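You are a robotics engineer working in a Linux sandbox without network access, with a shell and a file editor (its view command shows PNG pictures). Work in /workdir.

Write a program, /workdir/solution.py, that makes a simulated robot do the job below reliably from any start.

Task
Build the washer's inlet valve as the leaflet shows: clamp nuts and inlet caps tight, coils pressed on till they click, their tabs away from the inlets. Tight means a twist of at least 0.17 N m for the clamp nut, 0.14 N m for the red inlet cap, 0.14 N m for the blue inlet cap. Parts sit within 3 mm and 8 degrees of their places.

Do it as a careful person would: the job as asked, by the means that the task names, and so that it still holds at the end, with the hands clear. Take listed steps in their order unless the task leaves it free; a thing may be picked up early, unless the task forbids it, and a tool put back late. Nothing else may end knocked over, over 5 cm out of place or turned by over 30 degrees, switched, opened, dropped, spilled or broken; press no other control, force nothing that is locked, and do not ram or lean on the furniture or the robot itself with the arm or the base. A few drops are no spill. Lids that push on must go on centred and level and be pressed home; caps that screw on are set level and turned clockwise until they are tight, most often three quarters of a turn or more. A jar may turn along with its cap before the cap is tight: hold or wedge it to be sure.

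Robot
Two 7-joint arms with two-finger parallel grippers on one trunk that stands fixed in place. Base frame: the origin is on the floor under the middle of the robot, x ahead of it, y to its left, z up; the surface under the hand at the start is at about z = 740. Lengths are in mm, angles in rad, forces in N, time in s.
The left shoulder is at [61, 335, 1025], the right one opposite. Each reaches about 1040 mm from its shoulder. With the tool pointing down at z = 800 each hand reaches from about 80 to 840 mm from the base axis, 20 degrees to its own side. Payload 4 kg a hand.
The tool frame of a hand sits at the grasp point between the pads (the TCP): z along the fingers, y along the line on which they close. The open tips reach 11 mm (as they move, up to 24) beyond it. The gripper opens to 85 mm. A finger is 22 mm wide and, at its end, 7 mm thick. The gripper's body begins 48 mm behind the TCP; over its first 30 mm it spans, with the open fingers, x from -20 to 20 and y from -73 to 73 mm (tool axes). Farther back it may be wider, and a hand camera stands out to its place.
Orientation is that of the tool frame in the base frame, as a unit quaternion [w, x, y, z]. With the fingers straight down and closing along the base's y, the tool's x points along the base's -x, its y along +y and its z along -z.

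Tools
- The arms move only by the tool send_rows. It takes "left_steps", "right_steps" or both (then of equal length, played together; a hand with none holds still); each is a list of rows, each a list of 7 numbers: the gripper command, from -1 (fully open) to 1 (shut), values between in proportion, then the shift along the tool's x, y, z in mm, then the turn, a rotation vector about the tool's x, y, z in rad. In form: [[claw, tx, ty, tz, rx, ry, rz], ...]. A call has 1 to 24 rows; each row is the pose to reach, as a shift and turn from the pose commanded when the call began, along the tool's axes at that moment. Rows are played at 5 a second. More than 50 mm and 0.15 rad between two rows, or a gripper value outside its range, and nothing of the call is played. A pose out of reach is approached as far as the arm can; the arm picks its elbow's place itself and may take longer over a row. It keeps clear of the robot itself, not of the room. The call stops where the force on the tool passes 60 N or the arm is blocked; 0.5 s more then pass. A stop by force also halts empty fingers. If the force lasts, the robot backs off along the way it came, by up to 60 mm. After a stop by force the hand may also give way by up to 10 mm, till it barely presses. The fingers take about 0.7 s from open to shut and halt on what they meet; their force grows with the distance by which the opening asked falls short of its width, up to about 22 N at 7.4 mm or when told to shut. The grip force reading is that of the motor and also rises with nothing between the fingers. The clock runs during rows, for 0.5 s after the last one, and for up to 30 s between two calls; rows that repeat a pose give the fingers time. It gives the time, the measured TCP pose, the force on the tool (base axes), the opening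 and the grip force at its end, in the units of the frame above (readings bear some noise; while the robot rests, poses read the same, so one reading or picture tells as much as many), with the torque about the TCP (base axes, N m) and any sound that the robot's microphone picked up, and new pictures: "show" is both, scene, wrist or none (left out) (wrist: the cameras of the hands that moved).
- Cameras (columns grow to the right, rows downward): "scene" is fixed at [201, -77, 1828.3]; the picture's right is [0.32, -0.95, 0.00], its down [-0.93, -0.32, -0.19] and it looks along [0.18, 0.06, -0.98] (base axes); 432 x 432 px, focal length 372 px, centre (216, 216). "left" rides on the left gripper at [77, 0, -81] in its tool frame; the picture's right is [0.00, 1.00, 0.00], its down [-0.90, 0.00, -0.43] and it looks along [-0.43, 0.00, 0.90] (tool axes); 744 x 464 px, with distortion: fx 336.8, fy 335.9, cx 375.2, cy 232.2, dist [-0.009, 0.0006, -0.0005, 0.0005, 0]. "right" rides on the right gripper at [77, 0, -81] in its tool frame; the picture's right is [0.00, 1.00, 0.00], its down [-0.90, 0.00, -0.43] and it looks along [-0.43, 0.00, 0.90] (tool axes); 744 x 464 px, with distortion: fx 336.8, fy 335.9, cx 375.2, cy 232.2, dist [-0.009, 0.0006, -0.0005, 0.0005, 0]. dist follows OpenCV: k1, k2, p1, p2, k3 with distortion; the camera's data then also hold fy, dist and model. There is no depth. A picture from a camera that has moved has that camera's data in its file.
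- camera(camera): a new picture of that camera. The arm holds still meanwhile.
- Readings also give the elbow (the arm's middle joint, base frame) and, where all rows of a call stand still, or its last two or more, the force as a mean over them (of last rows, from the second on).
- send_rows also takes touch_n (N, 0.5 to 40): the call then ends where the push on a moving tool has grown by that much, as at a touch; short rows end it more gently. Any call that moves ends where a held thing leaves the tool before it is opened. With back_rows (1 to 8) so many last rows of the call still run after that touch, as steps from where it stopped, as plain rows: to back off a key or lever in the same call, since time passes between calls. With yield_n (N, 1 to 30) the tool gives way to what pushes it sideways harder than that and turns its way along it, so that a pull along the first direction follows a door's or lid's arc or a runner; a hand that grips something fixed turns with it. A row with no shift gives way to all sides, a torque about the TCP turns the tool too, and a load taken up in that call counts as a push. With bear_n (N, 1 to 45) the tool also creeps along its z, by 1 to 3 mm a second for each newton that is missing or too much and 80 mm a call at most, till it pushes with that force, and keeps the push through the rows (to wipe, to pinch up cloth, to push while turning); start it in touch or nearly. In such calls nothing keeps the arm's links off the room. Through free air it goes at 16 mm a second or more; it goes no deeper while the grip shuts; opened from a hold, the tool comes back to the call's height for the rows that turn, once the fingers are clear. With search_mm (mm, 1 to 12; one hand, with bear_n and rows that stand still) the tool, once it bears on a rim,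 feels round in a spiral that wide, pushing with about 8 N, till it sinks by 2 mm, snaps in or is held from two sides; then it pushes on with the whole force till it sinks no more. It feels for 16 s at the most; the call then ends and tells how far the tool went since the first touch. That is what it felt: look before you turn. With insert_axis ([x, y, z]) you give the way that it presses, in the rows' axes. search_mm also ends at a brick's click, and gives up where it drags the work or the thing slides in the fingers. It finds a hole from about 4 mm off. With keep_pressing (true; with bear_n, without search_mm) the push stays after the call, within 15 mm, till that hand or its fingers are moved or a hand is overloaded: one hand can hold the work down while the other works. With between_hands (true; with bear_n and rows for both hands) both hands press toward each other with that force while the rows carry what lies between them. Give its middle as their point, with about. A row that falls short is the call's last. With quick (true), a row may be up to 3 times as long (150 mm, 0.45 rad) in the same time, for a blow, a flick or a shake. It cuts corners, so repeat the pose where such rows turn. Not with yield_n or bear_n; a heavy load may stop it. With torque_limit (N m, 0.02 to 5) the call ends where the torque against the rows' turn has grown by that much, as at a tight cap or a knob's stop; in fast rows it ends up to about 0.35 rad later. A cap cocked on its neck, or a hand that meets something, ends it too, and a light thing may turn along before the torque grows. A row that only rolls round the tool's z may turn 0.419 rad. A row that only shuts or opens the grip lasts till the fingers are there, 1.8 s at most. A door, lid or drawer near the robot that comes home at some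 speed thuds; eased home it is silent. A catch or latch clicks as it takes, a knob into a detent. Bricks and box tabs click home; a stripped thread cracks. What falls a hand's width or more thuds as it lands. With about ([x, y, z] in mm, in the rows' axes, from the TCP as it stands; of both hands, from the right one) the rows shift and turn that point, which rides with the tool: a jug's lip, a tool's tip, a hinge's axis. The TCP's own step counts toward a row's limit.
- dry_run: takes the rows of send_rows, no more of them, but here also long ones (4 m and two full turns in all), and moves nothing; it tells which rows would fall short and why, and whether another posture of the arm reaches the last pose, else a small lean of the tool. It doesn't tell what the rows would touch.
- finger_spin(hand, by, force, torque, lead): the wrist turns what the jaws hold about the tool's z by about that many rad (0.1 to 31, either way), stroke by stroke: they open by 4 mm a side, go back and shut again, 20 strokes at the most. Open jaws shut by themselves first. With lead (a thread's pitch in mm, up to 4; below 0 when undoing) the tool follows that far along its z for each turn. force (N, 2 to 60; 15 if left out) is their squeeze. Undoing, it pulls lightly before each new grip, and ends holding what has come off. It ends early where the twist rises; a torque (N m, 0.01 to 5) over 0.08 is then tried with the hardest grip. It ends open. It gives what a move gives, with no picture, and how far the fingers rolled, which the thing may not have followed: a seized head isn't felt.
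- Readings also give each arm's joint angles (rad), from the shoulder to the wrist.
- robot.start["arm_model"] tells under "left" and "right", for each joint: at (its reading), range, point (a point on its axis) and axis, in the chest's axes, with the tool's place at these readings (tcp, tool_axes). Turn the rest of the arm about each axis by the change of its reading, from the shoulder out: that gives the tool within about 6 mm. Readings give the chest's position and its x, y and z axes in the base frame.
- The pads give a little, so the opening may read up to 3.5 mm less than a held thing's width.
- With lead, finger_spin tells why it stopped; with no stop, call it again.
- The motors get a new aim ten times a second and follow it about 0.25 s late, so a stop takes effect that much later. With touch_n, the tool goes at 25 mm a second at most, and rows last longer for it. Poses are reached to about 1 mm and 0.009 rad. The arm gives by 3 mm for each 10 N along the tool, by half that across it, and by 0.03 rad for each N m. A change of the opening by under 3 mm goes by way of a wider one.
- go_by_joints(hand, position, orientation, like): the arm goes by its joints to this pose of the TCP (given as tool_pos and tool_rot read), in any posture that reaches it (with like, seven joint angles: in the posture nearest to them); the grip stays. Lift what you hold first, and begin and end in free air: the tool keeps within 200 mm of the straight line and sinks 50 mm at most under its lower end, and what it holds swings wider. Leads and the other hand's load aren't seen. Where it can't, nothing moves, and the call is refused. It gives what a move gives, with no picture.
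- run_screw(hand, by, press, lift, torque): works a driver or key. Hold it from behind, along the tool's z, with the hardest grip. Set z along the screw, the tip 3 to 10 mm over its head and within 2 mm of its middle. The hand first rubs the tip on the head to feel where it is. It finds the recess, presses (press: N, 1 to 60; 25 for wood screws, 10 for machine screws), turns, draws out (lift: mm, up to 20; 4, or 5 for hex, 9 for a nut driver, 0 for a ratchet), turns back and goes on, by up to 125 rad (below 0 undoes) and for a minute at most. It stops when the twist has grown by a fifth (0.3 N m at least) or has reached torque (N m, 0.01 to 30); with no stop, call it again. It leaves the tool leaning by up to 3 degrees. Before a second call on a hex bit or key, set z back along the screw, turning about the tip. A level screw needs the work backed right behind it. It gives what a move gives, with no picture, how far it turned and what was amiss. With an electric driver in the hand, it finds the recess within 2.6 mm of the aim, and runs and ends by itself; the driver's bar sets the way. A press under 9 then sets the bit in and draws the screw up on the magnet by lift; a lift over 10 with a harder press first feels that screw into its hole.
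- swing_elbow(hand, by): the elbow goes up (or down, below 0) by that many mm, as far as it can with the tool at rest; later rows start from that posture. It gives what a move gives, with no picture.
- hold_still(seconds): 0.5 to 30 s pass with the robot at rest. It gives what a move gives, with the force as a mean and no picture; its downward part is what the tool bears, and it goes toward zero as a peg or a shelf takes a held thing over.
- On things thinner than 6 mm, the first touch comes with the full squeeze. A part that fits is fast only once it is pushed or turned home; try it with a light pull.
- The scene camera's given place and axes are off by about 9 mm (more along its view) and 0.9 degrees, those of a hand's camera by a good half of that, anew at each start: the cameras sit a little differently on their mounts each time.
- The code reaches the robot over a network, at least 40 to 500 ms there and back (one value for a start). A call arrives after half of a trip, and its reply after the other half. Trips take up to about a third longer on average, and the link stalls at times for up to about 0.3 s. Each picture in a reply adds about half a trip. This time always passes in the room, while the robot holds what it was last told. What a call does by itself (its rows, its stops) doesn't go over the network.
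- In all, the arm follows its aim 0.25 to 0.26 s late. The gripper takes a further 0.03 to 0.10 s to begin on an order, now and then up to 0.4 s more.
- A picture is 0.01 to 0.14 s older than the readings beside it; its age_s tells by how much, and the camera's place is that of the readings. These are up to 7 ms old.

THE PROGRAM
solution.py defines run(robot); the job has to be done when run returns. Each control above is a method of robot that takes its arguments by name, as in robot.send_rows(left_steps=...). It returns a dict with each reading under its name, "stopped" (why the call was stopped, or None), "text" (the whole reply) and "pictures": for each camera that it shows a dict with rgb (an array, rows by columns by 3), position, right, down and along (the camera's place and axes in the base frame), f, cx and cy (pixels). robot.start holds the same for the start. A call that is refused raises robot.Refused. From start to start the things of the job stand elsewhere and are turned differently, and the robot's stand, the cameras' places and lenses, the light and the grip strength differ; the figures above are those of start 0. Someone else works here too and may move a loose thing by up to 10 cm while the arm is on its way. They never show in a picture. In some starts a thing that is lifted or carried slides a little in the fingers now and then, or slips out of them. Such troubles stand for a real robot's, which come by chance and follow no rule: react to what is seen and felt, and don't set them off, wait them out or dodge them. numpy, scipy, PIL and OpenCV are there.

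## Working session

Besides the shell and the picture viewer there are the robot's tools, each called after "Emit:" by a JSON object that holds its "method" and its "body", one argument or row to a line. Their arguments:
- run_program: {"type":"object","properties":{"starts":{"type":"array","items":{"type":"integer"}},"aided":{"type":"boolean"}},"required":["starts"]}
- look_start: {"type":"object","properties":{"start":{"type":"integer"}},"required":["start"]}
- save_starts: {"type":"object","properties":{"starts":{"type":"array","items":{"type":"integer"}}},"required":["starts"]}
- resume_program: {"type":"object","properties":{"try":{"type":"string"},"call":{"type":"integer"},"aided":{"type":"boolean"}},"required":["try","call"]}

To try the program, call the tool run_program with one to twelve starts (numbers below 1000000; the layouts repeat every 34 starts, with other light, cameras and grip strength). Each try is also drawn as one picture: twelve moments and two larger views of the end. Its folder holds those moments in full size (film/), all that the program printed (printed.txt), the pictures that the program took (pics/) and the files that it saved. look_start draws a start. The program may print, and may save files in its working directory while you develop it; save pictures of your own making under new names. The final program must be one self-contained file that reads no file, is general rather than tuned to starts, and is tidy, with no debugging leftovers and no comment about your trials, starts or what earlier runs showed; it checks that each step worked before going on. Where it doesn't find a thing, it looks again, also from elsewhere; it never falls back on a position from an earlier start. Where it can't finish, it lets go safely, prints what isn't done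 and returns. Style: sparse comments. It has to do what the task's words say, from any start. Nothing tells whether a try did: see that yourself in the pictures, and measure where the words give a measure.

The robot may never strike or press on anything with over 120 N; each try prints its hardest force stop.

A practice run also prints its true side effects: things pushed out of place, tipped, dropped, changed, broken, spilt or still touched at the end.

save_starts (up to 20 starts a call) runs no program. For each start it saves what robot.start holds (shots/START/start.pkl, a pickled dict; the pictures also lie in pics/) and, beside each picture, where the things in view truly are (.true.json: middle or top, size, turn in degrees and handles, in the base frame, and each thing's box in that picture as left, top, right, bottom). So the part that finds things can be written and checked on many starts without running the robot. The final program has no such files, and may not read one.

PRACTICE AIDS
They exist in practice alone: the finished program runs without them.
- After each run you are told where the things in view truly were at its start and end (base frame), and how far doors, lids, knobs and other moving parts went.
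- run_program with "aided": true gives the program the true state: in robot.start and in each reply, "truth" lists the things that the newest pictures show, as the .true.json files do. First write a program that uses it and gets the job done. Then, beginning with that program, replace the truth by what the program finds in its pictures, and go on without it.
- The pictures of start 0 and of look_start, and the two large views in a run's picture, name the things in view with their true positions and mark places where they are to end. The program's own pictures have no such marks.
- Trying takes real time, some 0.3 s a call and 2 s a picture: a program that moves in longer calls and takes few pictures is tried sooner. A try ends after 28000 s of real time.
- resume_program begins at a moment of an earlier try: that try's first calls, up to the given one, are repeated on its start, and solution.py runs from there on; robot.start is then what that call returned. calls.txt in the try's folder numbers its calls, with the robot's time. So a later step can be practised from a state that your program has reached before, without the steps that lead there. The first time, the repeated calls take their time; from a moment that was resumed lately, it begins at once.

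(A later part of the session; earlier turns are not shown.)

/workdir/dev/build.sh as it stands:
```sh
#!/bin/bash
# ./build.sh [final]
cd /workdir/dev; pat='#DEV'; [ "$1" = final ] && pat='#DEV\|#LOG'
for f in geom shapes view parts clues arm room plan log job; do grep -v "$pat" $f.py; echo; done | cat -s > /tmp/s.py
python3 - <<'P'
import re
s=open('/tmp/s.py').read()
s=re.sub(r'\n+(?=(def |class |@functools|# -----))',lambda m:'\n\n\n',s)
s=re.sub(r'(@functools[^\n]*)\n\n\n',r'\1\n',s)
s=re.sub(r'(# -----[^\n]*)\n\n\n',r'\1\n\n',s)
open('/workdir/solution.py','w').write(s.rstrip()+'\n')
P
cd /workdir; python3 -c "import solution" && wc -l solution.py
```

```bash
cd /workdir/dev && ./build.sh && wc -l *.py && cat geom.py shapes.py view.py
```

```text
1928 solution.py
   144 arm.py
    40 base0.py
    28 bg.py
    71 calib.py
   372 clues.py
    49 data.py
    11 dbg.py
    13 dd.py
    66 exp1.py
    46 exp2.py
    31 fit2.py
    33 fitdims.py
    78 fitfix.py
    52 fitparts.py
   202 geom.py
   520 job.py
   409 job_v1.py
    26 log.py
   115 parts.py
   207 plan.py
   107 room.py
    46 shapes.py
    28 stats.py
    10 t1.py
    23 t2.py
    21 t3.py
     9 tc.py
     9 th.py
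    13 ti.py
    16 tm.py
    13 tm2.py
    34 tp.py
     9 tq.py
    19 tr.py
    23 tv.py
    15 ty.py
    10 tz.py
   196 view.py
    63 view0.py
  3177 total
"""Builds the washer's inlet valve with two arms, guided by the hand cameras and by touch."""
import contextlib
import copy
import functools
import itertools
import re

import cv2
import numpy as np
from scipy.spatial import ConvexHull
from scipy.spatial.transform import Rotation

cv2.setNumThreads(1)
X, Y, Z = np.eye(3)
DOWN = np.diag([-1.0, 1.0, -1.0])


class Setback(Exception):
    """A step went wrong in a way that another try may mend."""


# ---------------------------------------------------------------- frames

def unit(v):
    return v / np.maximum(np.linalg.norm(v, axis=-1, keepdims=True), 1e-12)


def turn(vector):
    return cv2.Rodrigues(np.asarray(vector, float))[0]


def spin(degrees):
    return turn(Z * np.radians(degrees))


def turn_between(a, b):
    return Rotation.from_matrix(a.T @ b).as_rotvec()


def angle(a, b):
    return np.degrees(np.arccos(np.clip(unit(a) @ unit(b), -1, 1)))


def heading(v):
    return np.degrees(np.arctan2(v[1], v[0]))


def along_axis(axis, toward=X):
    """Axes with z on the given axis and x as near as can be to 'toward'."""
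    y = unit(np.cross(axis, toward + 1e-6 * np.array([0.3, 0.5, 0.8])))
    return np.stack([np.cross(y, axis), y, np.broadcast_to(axis, y.shape)], -1)


class Pose:
    def __init__(self, p=(0, 0, 0), R=np.eye(3)):
        self.p, self.R = np.array(p, float), np.array(R, float)

    def __call__(self, points):
        return np.asarray(points, float) @ self.R.T + self.p

    def __matmul__(self, other):
        return Pose(self(other.p), self.R @ other.R)

    def local(self, points):
        return (np.asarray(points, float) - self.p) @ self.R

    def inverse(self):
        return Pose(-self.p @ self.R, self.R.T)

    def moved(self, shift):
        return Pose(self.p + shift, self.R)

    def nudged(self, x):
        """Shifted (mm) and turned (degrees) along and about its own axes."""
        return self @ Pose(x[:3], turn(np.radians(x[3:6])))

    @property
    def axis(self):
        return self.R[:, 2]


def lattice(*axes):
    return np.stack(np.meshgrid(*axes, indexing='ij'), -1).reshape(-1, len(axes)).astype(float)


def climb(score, x, spread, rounds=6, count=96):
    """Cross-entropy search for the best score near x."""
    random = np.random.default_rng(0)
    x, spread = np.array(x, float), np.array(spread, float)
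    for _ in range(rounds):
        tries = x + random.standard_normal((count, len(x))) * spread
        tries[0] = x
        best = tries[np.argsort(-score(tries))[:count // 8]]
        x, spread = best.mean(0), 0.7 * best.std(0) + 0.3 * spread
    return x, score(x[None])[0]


def least_squares(residuals, x, weights, scale, firmness):
    """Robust Gauss-Newton steps; firmness holds each unknown near zero."""
    for _ in range(2):
        r = residuals(x)
        J = np.array([(residuals(x + e * 1e-3) - r) / 1e-3 for e in np.eye(len(x))])
        JW = J * weights / (1 + (r / scale) ** 2)
        x = x - np.linalg.solve(JW @ J.T + np.diag(firmness), JW @ r + firmness * x)
    return x


# ---------------------------------------------------------------- shapes

(RED, GREEN, BLUE, YELLOW, BRASS, CREAM, WHITE, BLACK, STEEL, MIRROR, GLINT, LID,
 SLATE, WOOD, MAT, TABLE) = range(16)


class Lathe:
    """A turned solid; rows are (radius, height, material up to the next row), outside to the right."""

    def __init__(self, rows, at=(0, 0, 0), axis=Z):
        self.pose = Pose(at, along_axis(axis))
        rows = np.array(rows, float)
        self.r, self.z, self.material = rows[:, 0], rows[:, 1], rows[:-1, 2].astype(int)

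    def cast(self, origin, rays):
        o, d = self.pose.local(origin), rays @ self.pose.R
        r0, z0, dr, dz = (v[:, None] for v in (self.r[:-1], self.z[:-1], np.diff(self.r), np.diff(self.z)))
        flat = np.abs(dz[:, 0]) < 1e-6
        dd, od, oo = (d[:, :2] ** 2).sum(1), d[:, :2] @ o[:2], o[:2] @ o[:2]
        t = np.empty((len(flat), len(d)))
        with np.errstate(all='ignore'):
            tf = (z0[flat] - o[2]) / d[:, 2]
            s = (np.sqrt(oo + 2 * tf * od + tf * tf * dd) - r0[flat]) / dr[flat]
            t[flat] = np.where((s >= 0) & (s <= 1) & (tf > 0), tf, np.inf)
            k = dr[~flat] / dz[~flat]
            radius = r0[~flat] + k * (o[2] - z0[~flat])
            a, b, c = dd - (k * d[:, 2]) ** 2, od - radius * k * d[:, 2], oo - radius ** 2
            tc = (-b - np.sign(dz[~flat]) * np.sqrt(b * b - a * c)) / a
            s = (o[2] + tc * d[:, 2] - z0[~flat]) / dz[~flat]
            t[~flat] = np.where((s >= 0) & (s <= 1) & (tc > 0), tc, np.inf)
        return t.min(0), self.material[t.argmin(0)]

    def edges(self, eye, step):
        e = self.pose.local(eye)
        points, tangents = [], []
        for r, z in sorted(set(zip(self.r, self.z))):
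            if r > 0:
                a = np.linspace(0, 2 * np.pi, max(10, int(2 * np.pi * r / step)), endpoint=False)
                points.append(np.c_[r * np.cos(a), r * np.sin(a), np.full(len(a), z)])
                tangents.append(np.c_[-np.sin(a), np.cos(a), 0 * a])
        for r0, z0, dr, dz in zip(self.r, self.z, np.diff(self.r), np.diff(self.z)):
            if dz > 1.5:
                c = (r0 + dr / dz * (e[2] - z0)) / max(np.hypot(*e[:2]), 1e-6)
                n = max(1, round(dz / step))
                s = (np.arange(n)[:, None] + 0.5) / n
                for a in np.arctan2(e[1], e[0]) + np.arccos(c) * np.array([1, -1]) if abs(c) < 1 else ():
                    out = np.array([np.cos(a), np.sin(a), 0])
                    points.append((r0 + s * dr) * out + (z0 + s * dz) * Z)
                    tangents.append(np.tile(unit(dr * out + dz * Z), (n, 1)))
        return self.pose(np.vstack(points)), np.vstack(tangents) @ self.pose.R.T


class Box:
    def __init__(self, xs, ys, zs, material):
        self.low, self.high = np.sort(np.array([xs, ys, zs], float)).T
        self.material = material

    def cast(self, origin, rays):
        with np.errstate(all='ignore'):
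            a, b = (self.low - origin) / rays, (self.high - origin) / rays
        near, far = np.minimum(a, b).max(1), np.maximum(a, b).min(1)
        return np.where((near <= far) & (near > 0), near, np.inf), np.full(len(rays), self.material)

    def edges(self, eye, step):
        points, tangents = [], []
        size = self.high - self.low
        for k in range(3):
            n = round(size[k] / step)
            for corner in lattice(*[(0, 1) if width > 1 else [0.5] for width in np.delete(size, k)]):
                s = np.tile(np.insert(corner, k, 0), (n, 1))
                s[:, k] = (np.arange(n) + 0.5) / max(n, 1)
                points.append(self.low + s * size)
                tangents.append(np.tile(np.eye(3)[k], (n, 1)))
        return np.vstack(points), np.vstack(tangents)


def cast(solids, origin, rays):
    """Distance to and material of what each ray meets first (inf and -1 for nothing)."""
    depth, material = np.full(len(rays), np.inf), np.full(len(rays), -1)
    for solid in solids:
        t, m = solid.cast(origin, rays)
        material = np.where(t < depth, m, material)
        depth = np.minimum(t, depth)
    return depth, material


def outline(solids, eye, step):
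    """Visible edge points, their tangents, and whether the material changes across them."""
    points, tangents = (np.vstack(a) for a in zip(*(s.edges(eye, step) for s in solids)))
    distance = np.linalg.norm(points - eye, axis=1)
    across = 0.02 * unit(np.cross(tangents, points - eye))
    depth, material = cast(solids, eye, unit(np.vstack([points + across, points - across]) - eye))
    depth, material = depth.reshape(2, -1) - distance, material.reshape(2, -1)
    seen = (depth.min(0) > -3.5) & (depth.max(0) > -0.6) & (depth.min(0) < 3.5)
    return points[seen], tangents[seen], (material[0] != material[1])[seen]
from geom import *  #DEV

# The valve's frame: origin on the mat under the middle of the base plate, x from the inlets
# toward the chambers, y toward the hot side.
ROW_X, INLET_X = 24.1, -33.9
CHAMBER_Y, INLET_Y, STUD_Y = 48.0, 40.0, 95.0
BASE_HALF, BASE_TOP = (64.3, 119.6), 13.8
TABLE_Z, TABLE_FRONT, TABLE_LEFT = -12.0, -236.0, 439.0


def valve_body():
    top = BASE_TOP
    solids = [Box((-BASE_HALF[0], BASE_HALF[0]), (-BASE_HALF[1], BASE_HALF[1]), (1.3, top), SLATE),
              Lathe([(10.5, -48, WHITE), (10.5, 48, WHITE)], (ROW_X, 0, 26), Y)]
    for side, colour in ((1, RED), (0, GREEN), (-1, BLUE)):
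        solids += [Lathe([(16.5, top, WHITE), (16.5, 43.3, WHITE), (13.4, 43.3, WHITE), (13.4, 40.1, WHITE),
                          (3.7, 40.1, BLACK), (0, 40.1, BLACK)], (ROW_X, side * CHAMBER_Y, 0)),
                   Lathe([(5.3, 24, colour), (5.3, 62.1, colour), (0, 62.1, colour)],
                         (0, side * CHAMBER_Y, 23.6), X)]
    for side, colour in ((1, RED), (-1, BLUE)):
        solids += [Lathe([(17, top, colour), (17, 30.7, colour), (12.4, 30.7, WHITE), (12.4, 44.8, WHITE),
                          (9.4, 44.8, WHITE), (9.4, 30.7, WHITE), (0, 30.7, WHITE)], (INLET_X, side * INLET_Y, 0)),
                   Lathe([(7.7, -22, WHITE), (7.7, 24, WHITE)], (0, side * INLET_Y, 23.2), X),
                   Lathe([(8.9, top, STEEL), (8.9, 54.8, STEEL), (2.5, 54.8, STEEL), (2.5, 70, STEEL),
                          (0, 70, STEEL)], (ROW_X, side * STUD_Y, 0)),
                   Box((-40, -27.6), (side * 65, side * 99.3), (top, top + 0.1), WHITE)]
        solids += [Lathe([(3.4, top + 0.6, WHITE), (0, top + 0.6, WHITE)], (x, side * 111.2, 0)) for x in (-56, 56)]
    return solids


VALVE = valve_body()

BOARD = [Box((-195, 103.3), (-349.6, 349.6), (TABLE_Z, -0.1), WOOD), Box((-192.6, 100.9), (-347.2, 347.2), (-1, 0), MAT)]
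RINGS = [Lathe([(9.2, 0, WOOD), (9.2, 6.5, WOOD), (4.4, 6.5, WOOD), (4.4, 0, WOOD)], (-46, y, 0)) for y in (174, 242, 310)]
LEAFLET = [Box((0, 150), (-212, 212), (0, 300), WHITE)]
LEAFLET_RIM = [Box((-7, 150), (-219, 219), (-5, 300), WHITE)]


def leaflet_pose(x, y, yaw):
    return Pose((x, y, TABLE_Z), spin(yaw) @ turn(Y * np.radians(30)))


def ground(points):
    """The height of the table, the board or the valve's base under some points."""
    over = [((points[..., :2] >= box.low[:2]) & (points[..., :2] <= box.high[:2])).all(-1) for box in (VALVE[0], BOARD[0])]
    return np.select(over, [BASE_TOP, 0.0], TABLE_Z)
from shapes import *  #DEV


# ---------------------------------------------------------------- pictures

CAMERA = Pose((77, 0, -81), np.array([[0, 1, 0], [-0.90259, 0, -0.43051], [-0.43051, 0, 0.90259]]).T)


def tip_reach(gap):
    return np.sqrt(57.15 ** 2 - (gap / 2 - 5.2) ** 2) - 32.5


@functools.lru_cache(2)
def straightening(fx, fy, cx, cy, dist, size):
    K = np.array([[fx, 0, cx], [0, fy, cy], [0, 0, 1]])
    return cv2.initUndistortRectifyMap(K, np.array(dist), None, K, size, cv2.CV_16SC2)


def sample(image, uv):
    flat = np.ascontiguousarray(uv, np.float32).reshape(-1, uv.shape[-2], 2)
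    out = cv2.remap(image, flat, None, cv2.INTER_LINEAR, borderMode=cv2.BORDER_CONSTANT)
    return out.reshape(uv.shape[:-1] + image.shape[2:])


def finger_hulls(gap):
    y, z = gap / 2, tip_reach(gap)
    pad = lattice((-11, 11), (y, y + 7.5), (z - 38, z))
    backing = lattice((-11, 11), (y + 2, y + 14), (z - 44, z - 6))
    links = np.vstack([lattice((-20, 20), (y, y + 32), (z - 50, z - 37)), lattice((-20, 20), (0, 73), (-70, -50))])
    return [hull * [1, side, 1] for hull in (pad, backing, links) for side in (1, -1)]


class View:
    """A hand camera's picture with the distortion taken out."""

    def __init__(self, picture, gap):
        self.f = np.array([picture['f'], picture.get('fy', picture['f'])])
        self.c = np.array([picture['cx'], picture['cy']])
        self.size = picture['rgb'].shape[1::-1]
        maps = straightening(*self.f, *self.c, tuple(picture.get('dist', np.zeros(5))), self.size)
        self.rgb = cv2.remap(picture['rgb'], *maps, cv2.INTER_CUBIC, borderMode=cv2.BORDER_REPLICATE)
        U, _, V = np.linalg.svd(np.array([picture['right'], picture['down'], picture['along']]).T)
        self.given, self.gap = Pose(picture['position'], U @ V), gap

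    def place(self, tool, mount, margin=3):
        """Sets where the picture was taken from, and masks the fingers."""
        self.tool, self.pose = tool, tool @ mount
        self.free = np.zeros(self.size[::-1], np.uint8)
        self.free[3:-3, 3:-3] = 1
        for hull in finger_hulls(self.gap):
            corners = cv2.convexHull(np.int32(self.project(hull, mount).clip(-9000, 9000)))
            cv2.fillConvexPoly(self.free, corners, 0)
            cv2.polylines(self.free, [corners], True, 0, 2 * margin)
        return self

    def project(self, points, pose=None):
        q = (pose or self.pose).local(points)
        return q[..., :2] / np.maximum(q[..., 2:], 1) * self.f + self.c

    def rays(self, uv):
        q = (uv - self.c) / self.f
        return unit(np.concatenate([q, np.ones_like(q[..., :1])], -1)) @ self.pose.R.T

    def sees(self, points):
        return sample(self.free, self.project(np.atleast_2d(points))) > 0

    def match(self, points, tangents, reach):
        """For each edge point: the nearest clear edge in the picture, its normal and its weight."""
        uv = self.project(points)
        along = unit(self.project(points + 0.1 * tangents) - uv)
        normal = along[:, ::-1] * [1, -1]
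        steps = np.arange(-reach - 2, reach + 2.1, 0.5)
        line = uv[:, None] + steps[:, None] * normal[:, None]
        profile = sum(sample(self.rgb, line + d * along[:, None]).astype(np.float32) for d in (-1.2, -0.4, 0.4, 1.2)) / 4
        profile = (profile[:, :-2] + 2 * profile[:, 1:-1] + profile[:, 2:]) / 4
        slope = np.linalg.norm(profile[:, 2:] - profile[:, :-2], axis=2) / (profile.mean((1, 2))[:, None] + 25)
        steps, before, here, after = steps[3:-3], slope[:, :-2], slope[:, 1:-1], slope[:, 2:]
        merit = np.sqrt(here) * np.exp(-0.5 * (steps / (0.6 * reach)) ** 2) * (here >= before) * (here > after)
        best = np.arange(len(uv)), merit.argmax(1)
        before, here, after = before[best], here[best], after[best]
        offset = steps[best[1]] + 0.25 * np.clip((before - after) / np.minimum(before - 2 * here + after, -1e-9), -1, 1)
        weight = (merit[best] > 0) * np.clip((here - 0.02) / 0.08, 0, 1) * self.sees(points)
        return uv + offset[:, None] * normal, normal, weight


class Edges:
    """The edges of some solids, paired with those that a picture shows near them."""

    def __init__(self, view, solids, pose, reach, step, screens=()):
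        eye = view.pose.p
        points, tangents, marked = outline(solids, pose.local(eye), step)
        seen, sight = view.sees(pose(points)), pose(points) - eye
        for others, place in screens:
            seen &= cast(others, place.local(eye), unit(sight) @ place.R)[0] > np.linalg.norm(sight, axis=1) - 2
        seen[0] = True
        self.view, self.points, self.worth = view, points[seen], 0.4 + 0.6 * marked[seen]
        self.found, self.normal, weight = view.match(pose(self.points), tangents[seen] @ pose.R.T, reach)
        self.weight = weight * self.worth

    def misses(self, pose, camera=None):
        return ((self.view.project(pose(self.points), camera) - self.found) * self.normal).sum(1)


# ---------------------------------------------------------------- the valve and the leaflet

PAINT = np.full((16, 3), 100.0)
PAINT[[SLATE, WHITE, RED, BLUE, GREEN, MAT, TABLE, BLACK]] = [
    (70, 72, 80), (170, 165, 155), (140, 30, 30), (30, 60, 120), (50, 120, 60), (85, 105, 130), (115, 118, 110), (40, 40, 40)]


def valve_pattern(eye, step):
    rays = unit(lattice(np.arange(-80, 81, step), np.arange(-135, 136, step), [BASE_TOP]) - eye)
    depth, material = cast(VALVE, eye, rays)
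    depth = np.where(material < 0, -eye[2] / rays[:, 2], depth)
    return eye + depth[:, None] * rays, np.where(material < 0, MAT, material)


def placed(points, tries, z):
    """The points shifted and turned by each row (x, y, yaw) of tries."""
    points, tries = np.float32(points), np.float32(tries)
    c, s = np.cos(np.radians(tries[:, 2:3])), np.sin(np.radians(tries[:, 2:3]))
    x, y = points[:, 0], points[:, 1]
    return np.stack([tries[:, :1] + c * x - s * y, tries[:, 1:2] + s * x + c * y, z + points[:, 2] + 0 * c], -1)


def likeness(view, blur):
    """A function that correlates the picture's colours at some places with those of given materials."""
    image = np.dstack([cv2.GaussianBlur(np.log(view.rgb + np.float32(15)), (0, 0), blur), view.free])

    def score(places, materials):
        seen = sample(image, view.project(places))
        weight = seen[..., 3:]
        a, b = (c - (c * weight).sum(1, keepdims=True) / (weight.sum(1, keepdims=True) + 1e-3)
                for c in (seen[..., :3], np.float32(np.log(PAINT[materials] + 15))))
        a, b = (c - 0.6 * c.mean(2, keepdims=True) for c in (a, b))
        aa, bb, ab = ((c * weight).sum((1, 2)) for c in (a * a, b * b, a * b))
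        return ab / np.sqrt(aa * bb + 1e-3) * np.sqrt(weight.mean((1, 2)))
    return score


def find_pattern(views, points, materials, z, tries, spread):
    """The (x, y, yaw) at which a pattern best fits the views, and how well."""
    def scores(blur):
        scorers = [likeness(view, blur) for view in views]
        return lambda rows: sum(score(placed(points, rows, z), materials) for score in scorers) / len(views)
    score = scores(5)
    coarse = np.concatenate([score(tries[i:i + 400]) for i in range(0, len(tries), 400)])
    del score
    return climb(scores(3), tries[coarse.argmax()], spread)


def find_valve(views, z):
    tries = lattice(np.arange(320, 780, 14), np.arange(-260, 300, 14), np.arange(-40, 41, 10))
    (x, y, yaw), score = find_pattern(views, *valve_pattern(5000 * Z, 11), z, tries, (8, 8, 5))
    return Pose((x, y, z), spin(yaw)), score


def calibrate(views, mount, rough):
    """Corrects the valve's frame and the camera's mount together. Also gives the share of edges that fit."""
    x = np.zeros(10)
    if rough:
        patterns = [(view, likeness(view, 2.5), *valve_pattern(view.pose.p, 7)) for view in views]
        x[[0, 1, 3, 4, 5, 6]] = climb(lambda rows: sum(
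            score(placed(points, rows, 0) - (rows[:, 3:] @ view.pose.R.T)[:, None], materials)
            for view, score, points, materials in patterns), np.zeros(6), (5, 5, 1.5, 4, 4, 6), 10, 64)[0]
    for reach in (6, 4, 3, 2, 2) if rough else (4, 2, 2):
        for view in views:
            view.pose = view.tool @ mount.nudged(x[4:])
        edges = [Edges(view, solids, Pose(x[:3], spin(x[3])), reach, step)
                 for view in views for solids, step in ((VALVE, 4), (BOARD + RINGS, 8))]

        def misses(x):
            valve, camera = Pose(x[:3], spin(x[3])), mount.nudged(x[4:])
            return np.concatenate([e.misses(valve, e.view.tool @ camera) for e in edges])
        x = least_squares(misses, x, np.concatenate([e.weight for e in edges]), reach / 3,
                          np.array([0.01, 0.01, 0.1, 0.01, 0.04, 0.04, 0.04, 4, 4, 4]))
    fit = np.concatenate([e.weight for e in edges]) @ np.exp(-misses(x) ** 2) / sum(e.worth.sum() for e in edges)
    return Pose(x[:3], spin(x[3])), mount.nudged(x[4:]), fit


def find_leaflet(views):
    """Finds the sheet by the three dark drawings along its foot."""
    sheet = lattice([0], np.arange(-205, 206, 10), np.arange(4, 100, 10))
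    y, z = sheet[:, 1:].T
    ink = np.select([(abs(y + 125) < 65) & (abs(z - 45) < 36), np.hypot((y - 26) / 58, (z - 42 - 0.2 * (y - 26)) / 28) < 1,
                     np.hypot((y - 152) / 44, (z - 40) / 24) < 1], [SLATE, SLATE, STEEL], WHITE)
    front = lattice((-6, -16), np.arange(-220, 221, 10), [0])
    points, materials = np.vstack([sheet @ leaflet_pose(0, 0, 0).R.T, front]), np.r_[ink, np.full(len(front), TABLE)]
    tries = lattice(np.arange(130, 330, 12), np.arange(-180, 181, 15), np.arange(-28, 29, 4))
    place, score = find_pattern(views, points, materials, TABLE_Z, tries, (7, 9, 3))
    for reach in (5, 3):
        edges = [Edges(view, LEAFLET, leaflet_pose(*place), reach, 8) for view in views]
        weights = np.concatenate([e.weight * (e.points[:, 0] < 1) for e in edges])
        place = place + least_squares(lambda x: np.concatenate([e.misses(leaflet_pose(*place + x)) for e in edges]),
                                      np.zeros(3), weights, reach / 3, np.ones(3))
    return leaflet_pose(*place), score
```

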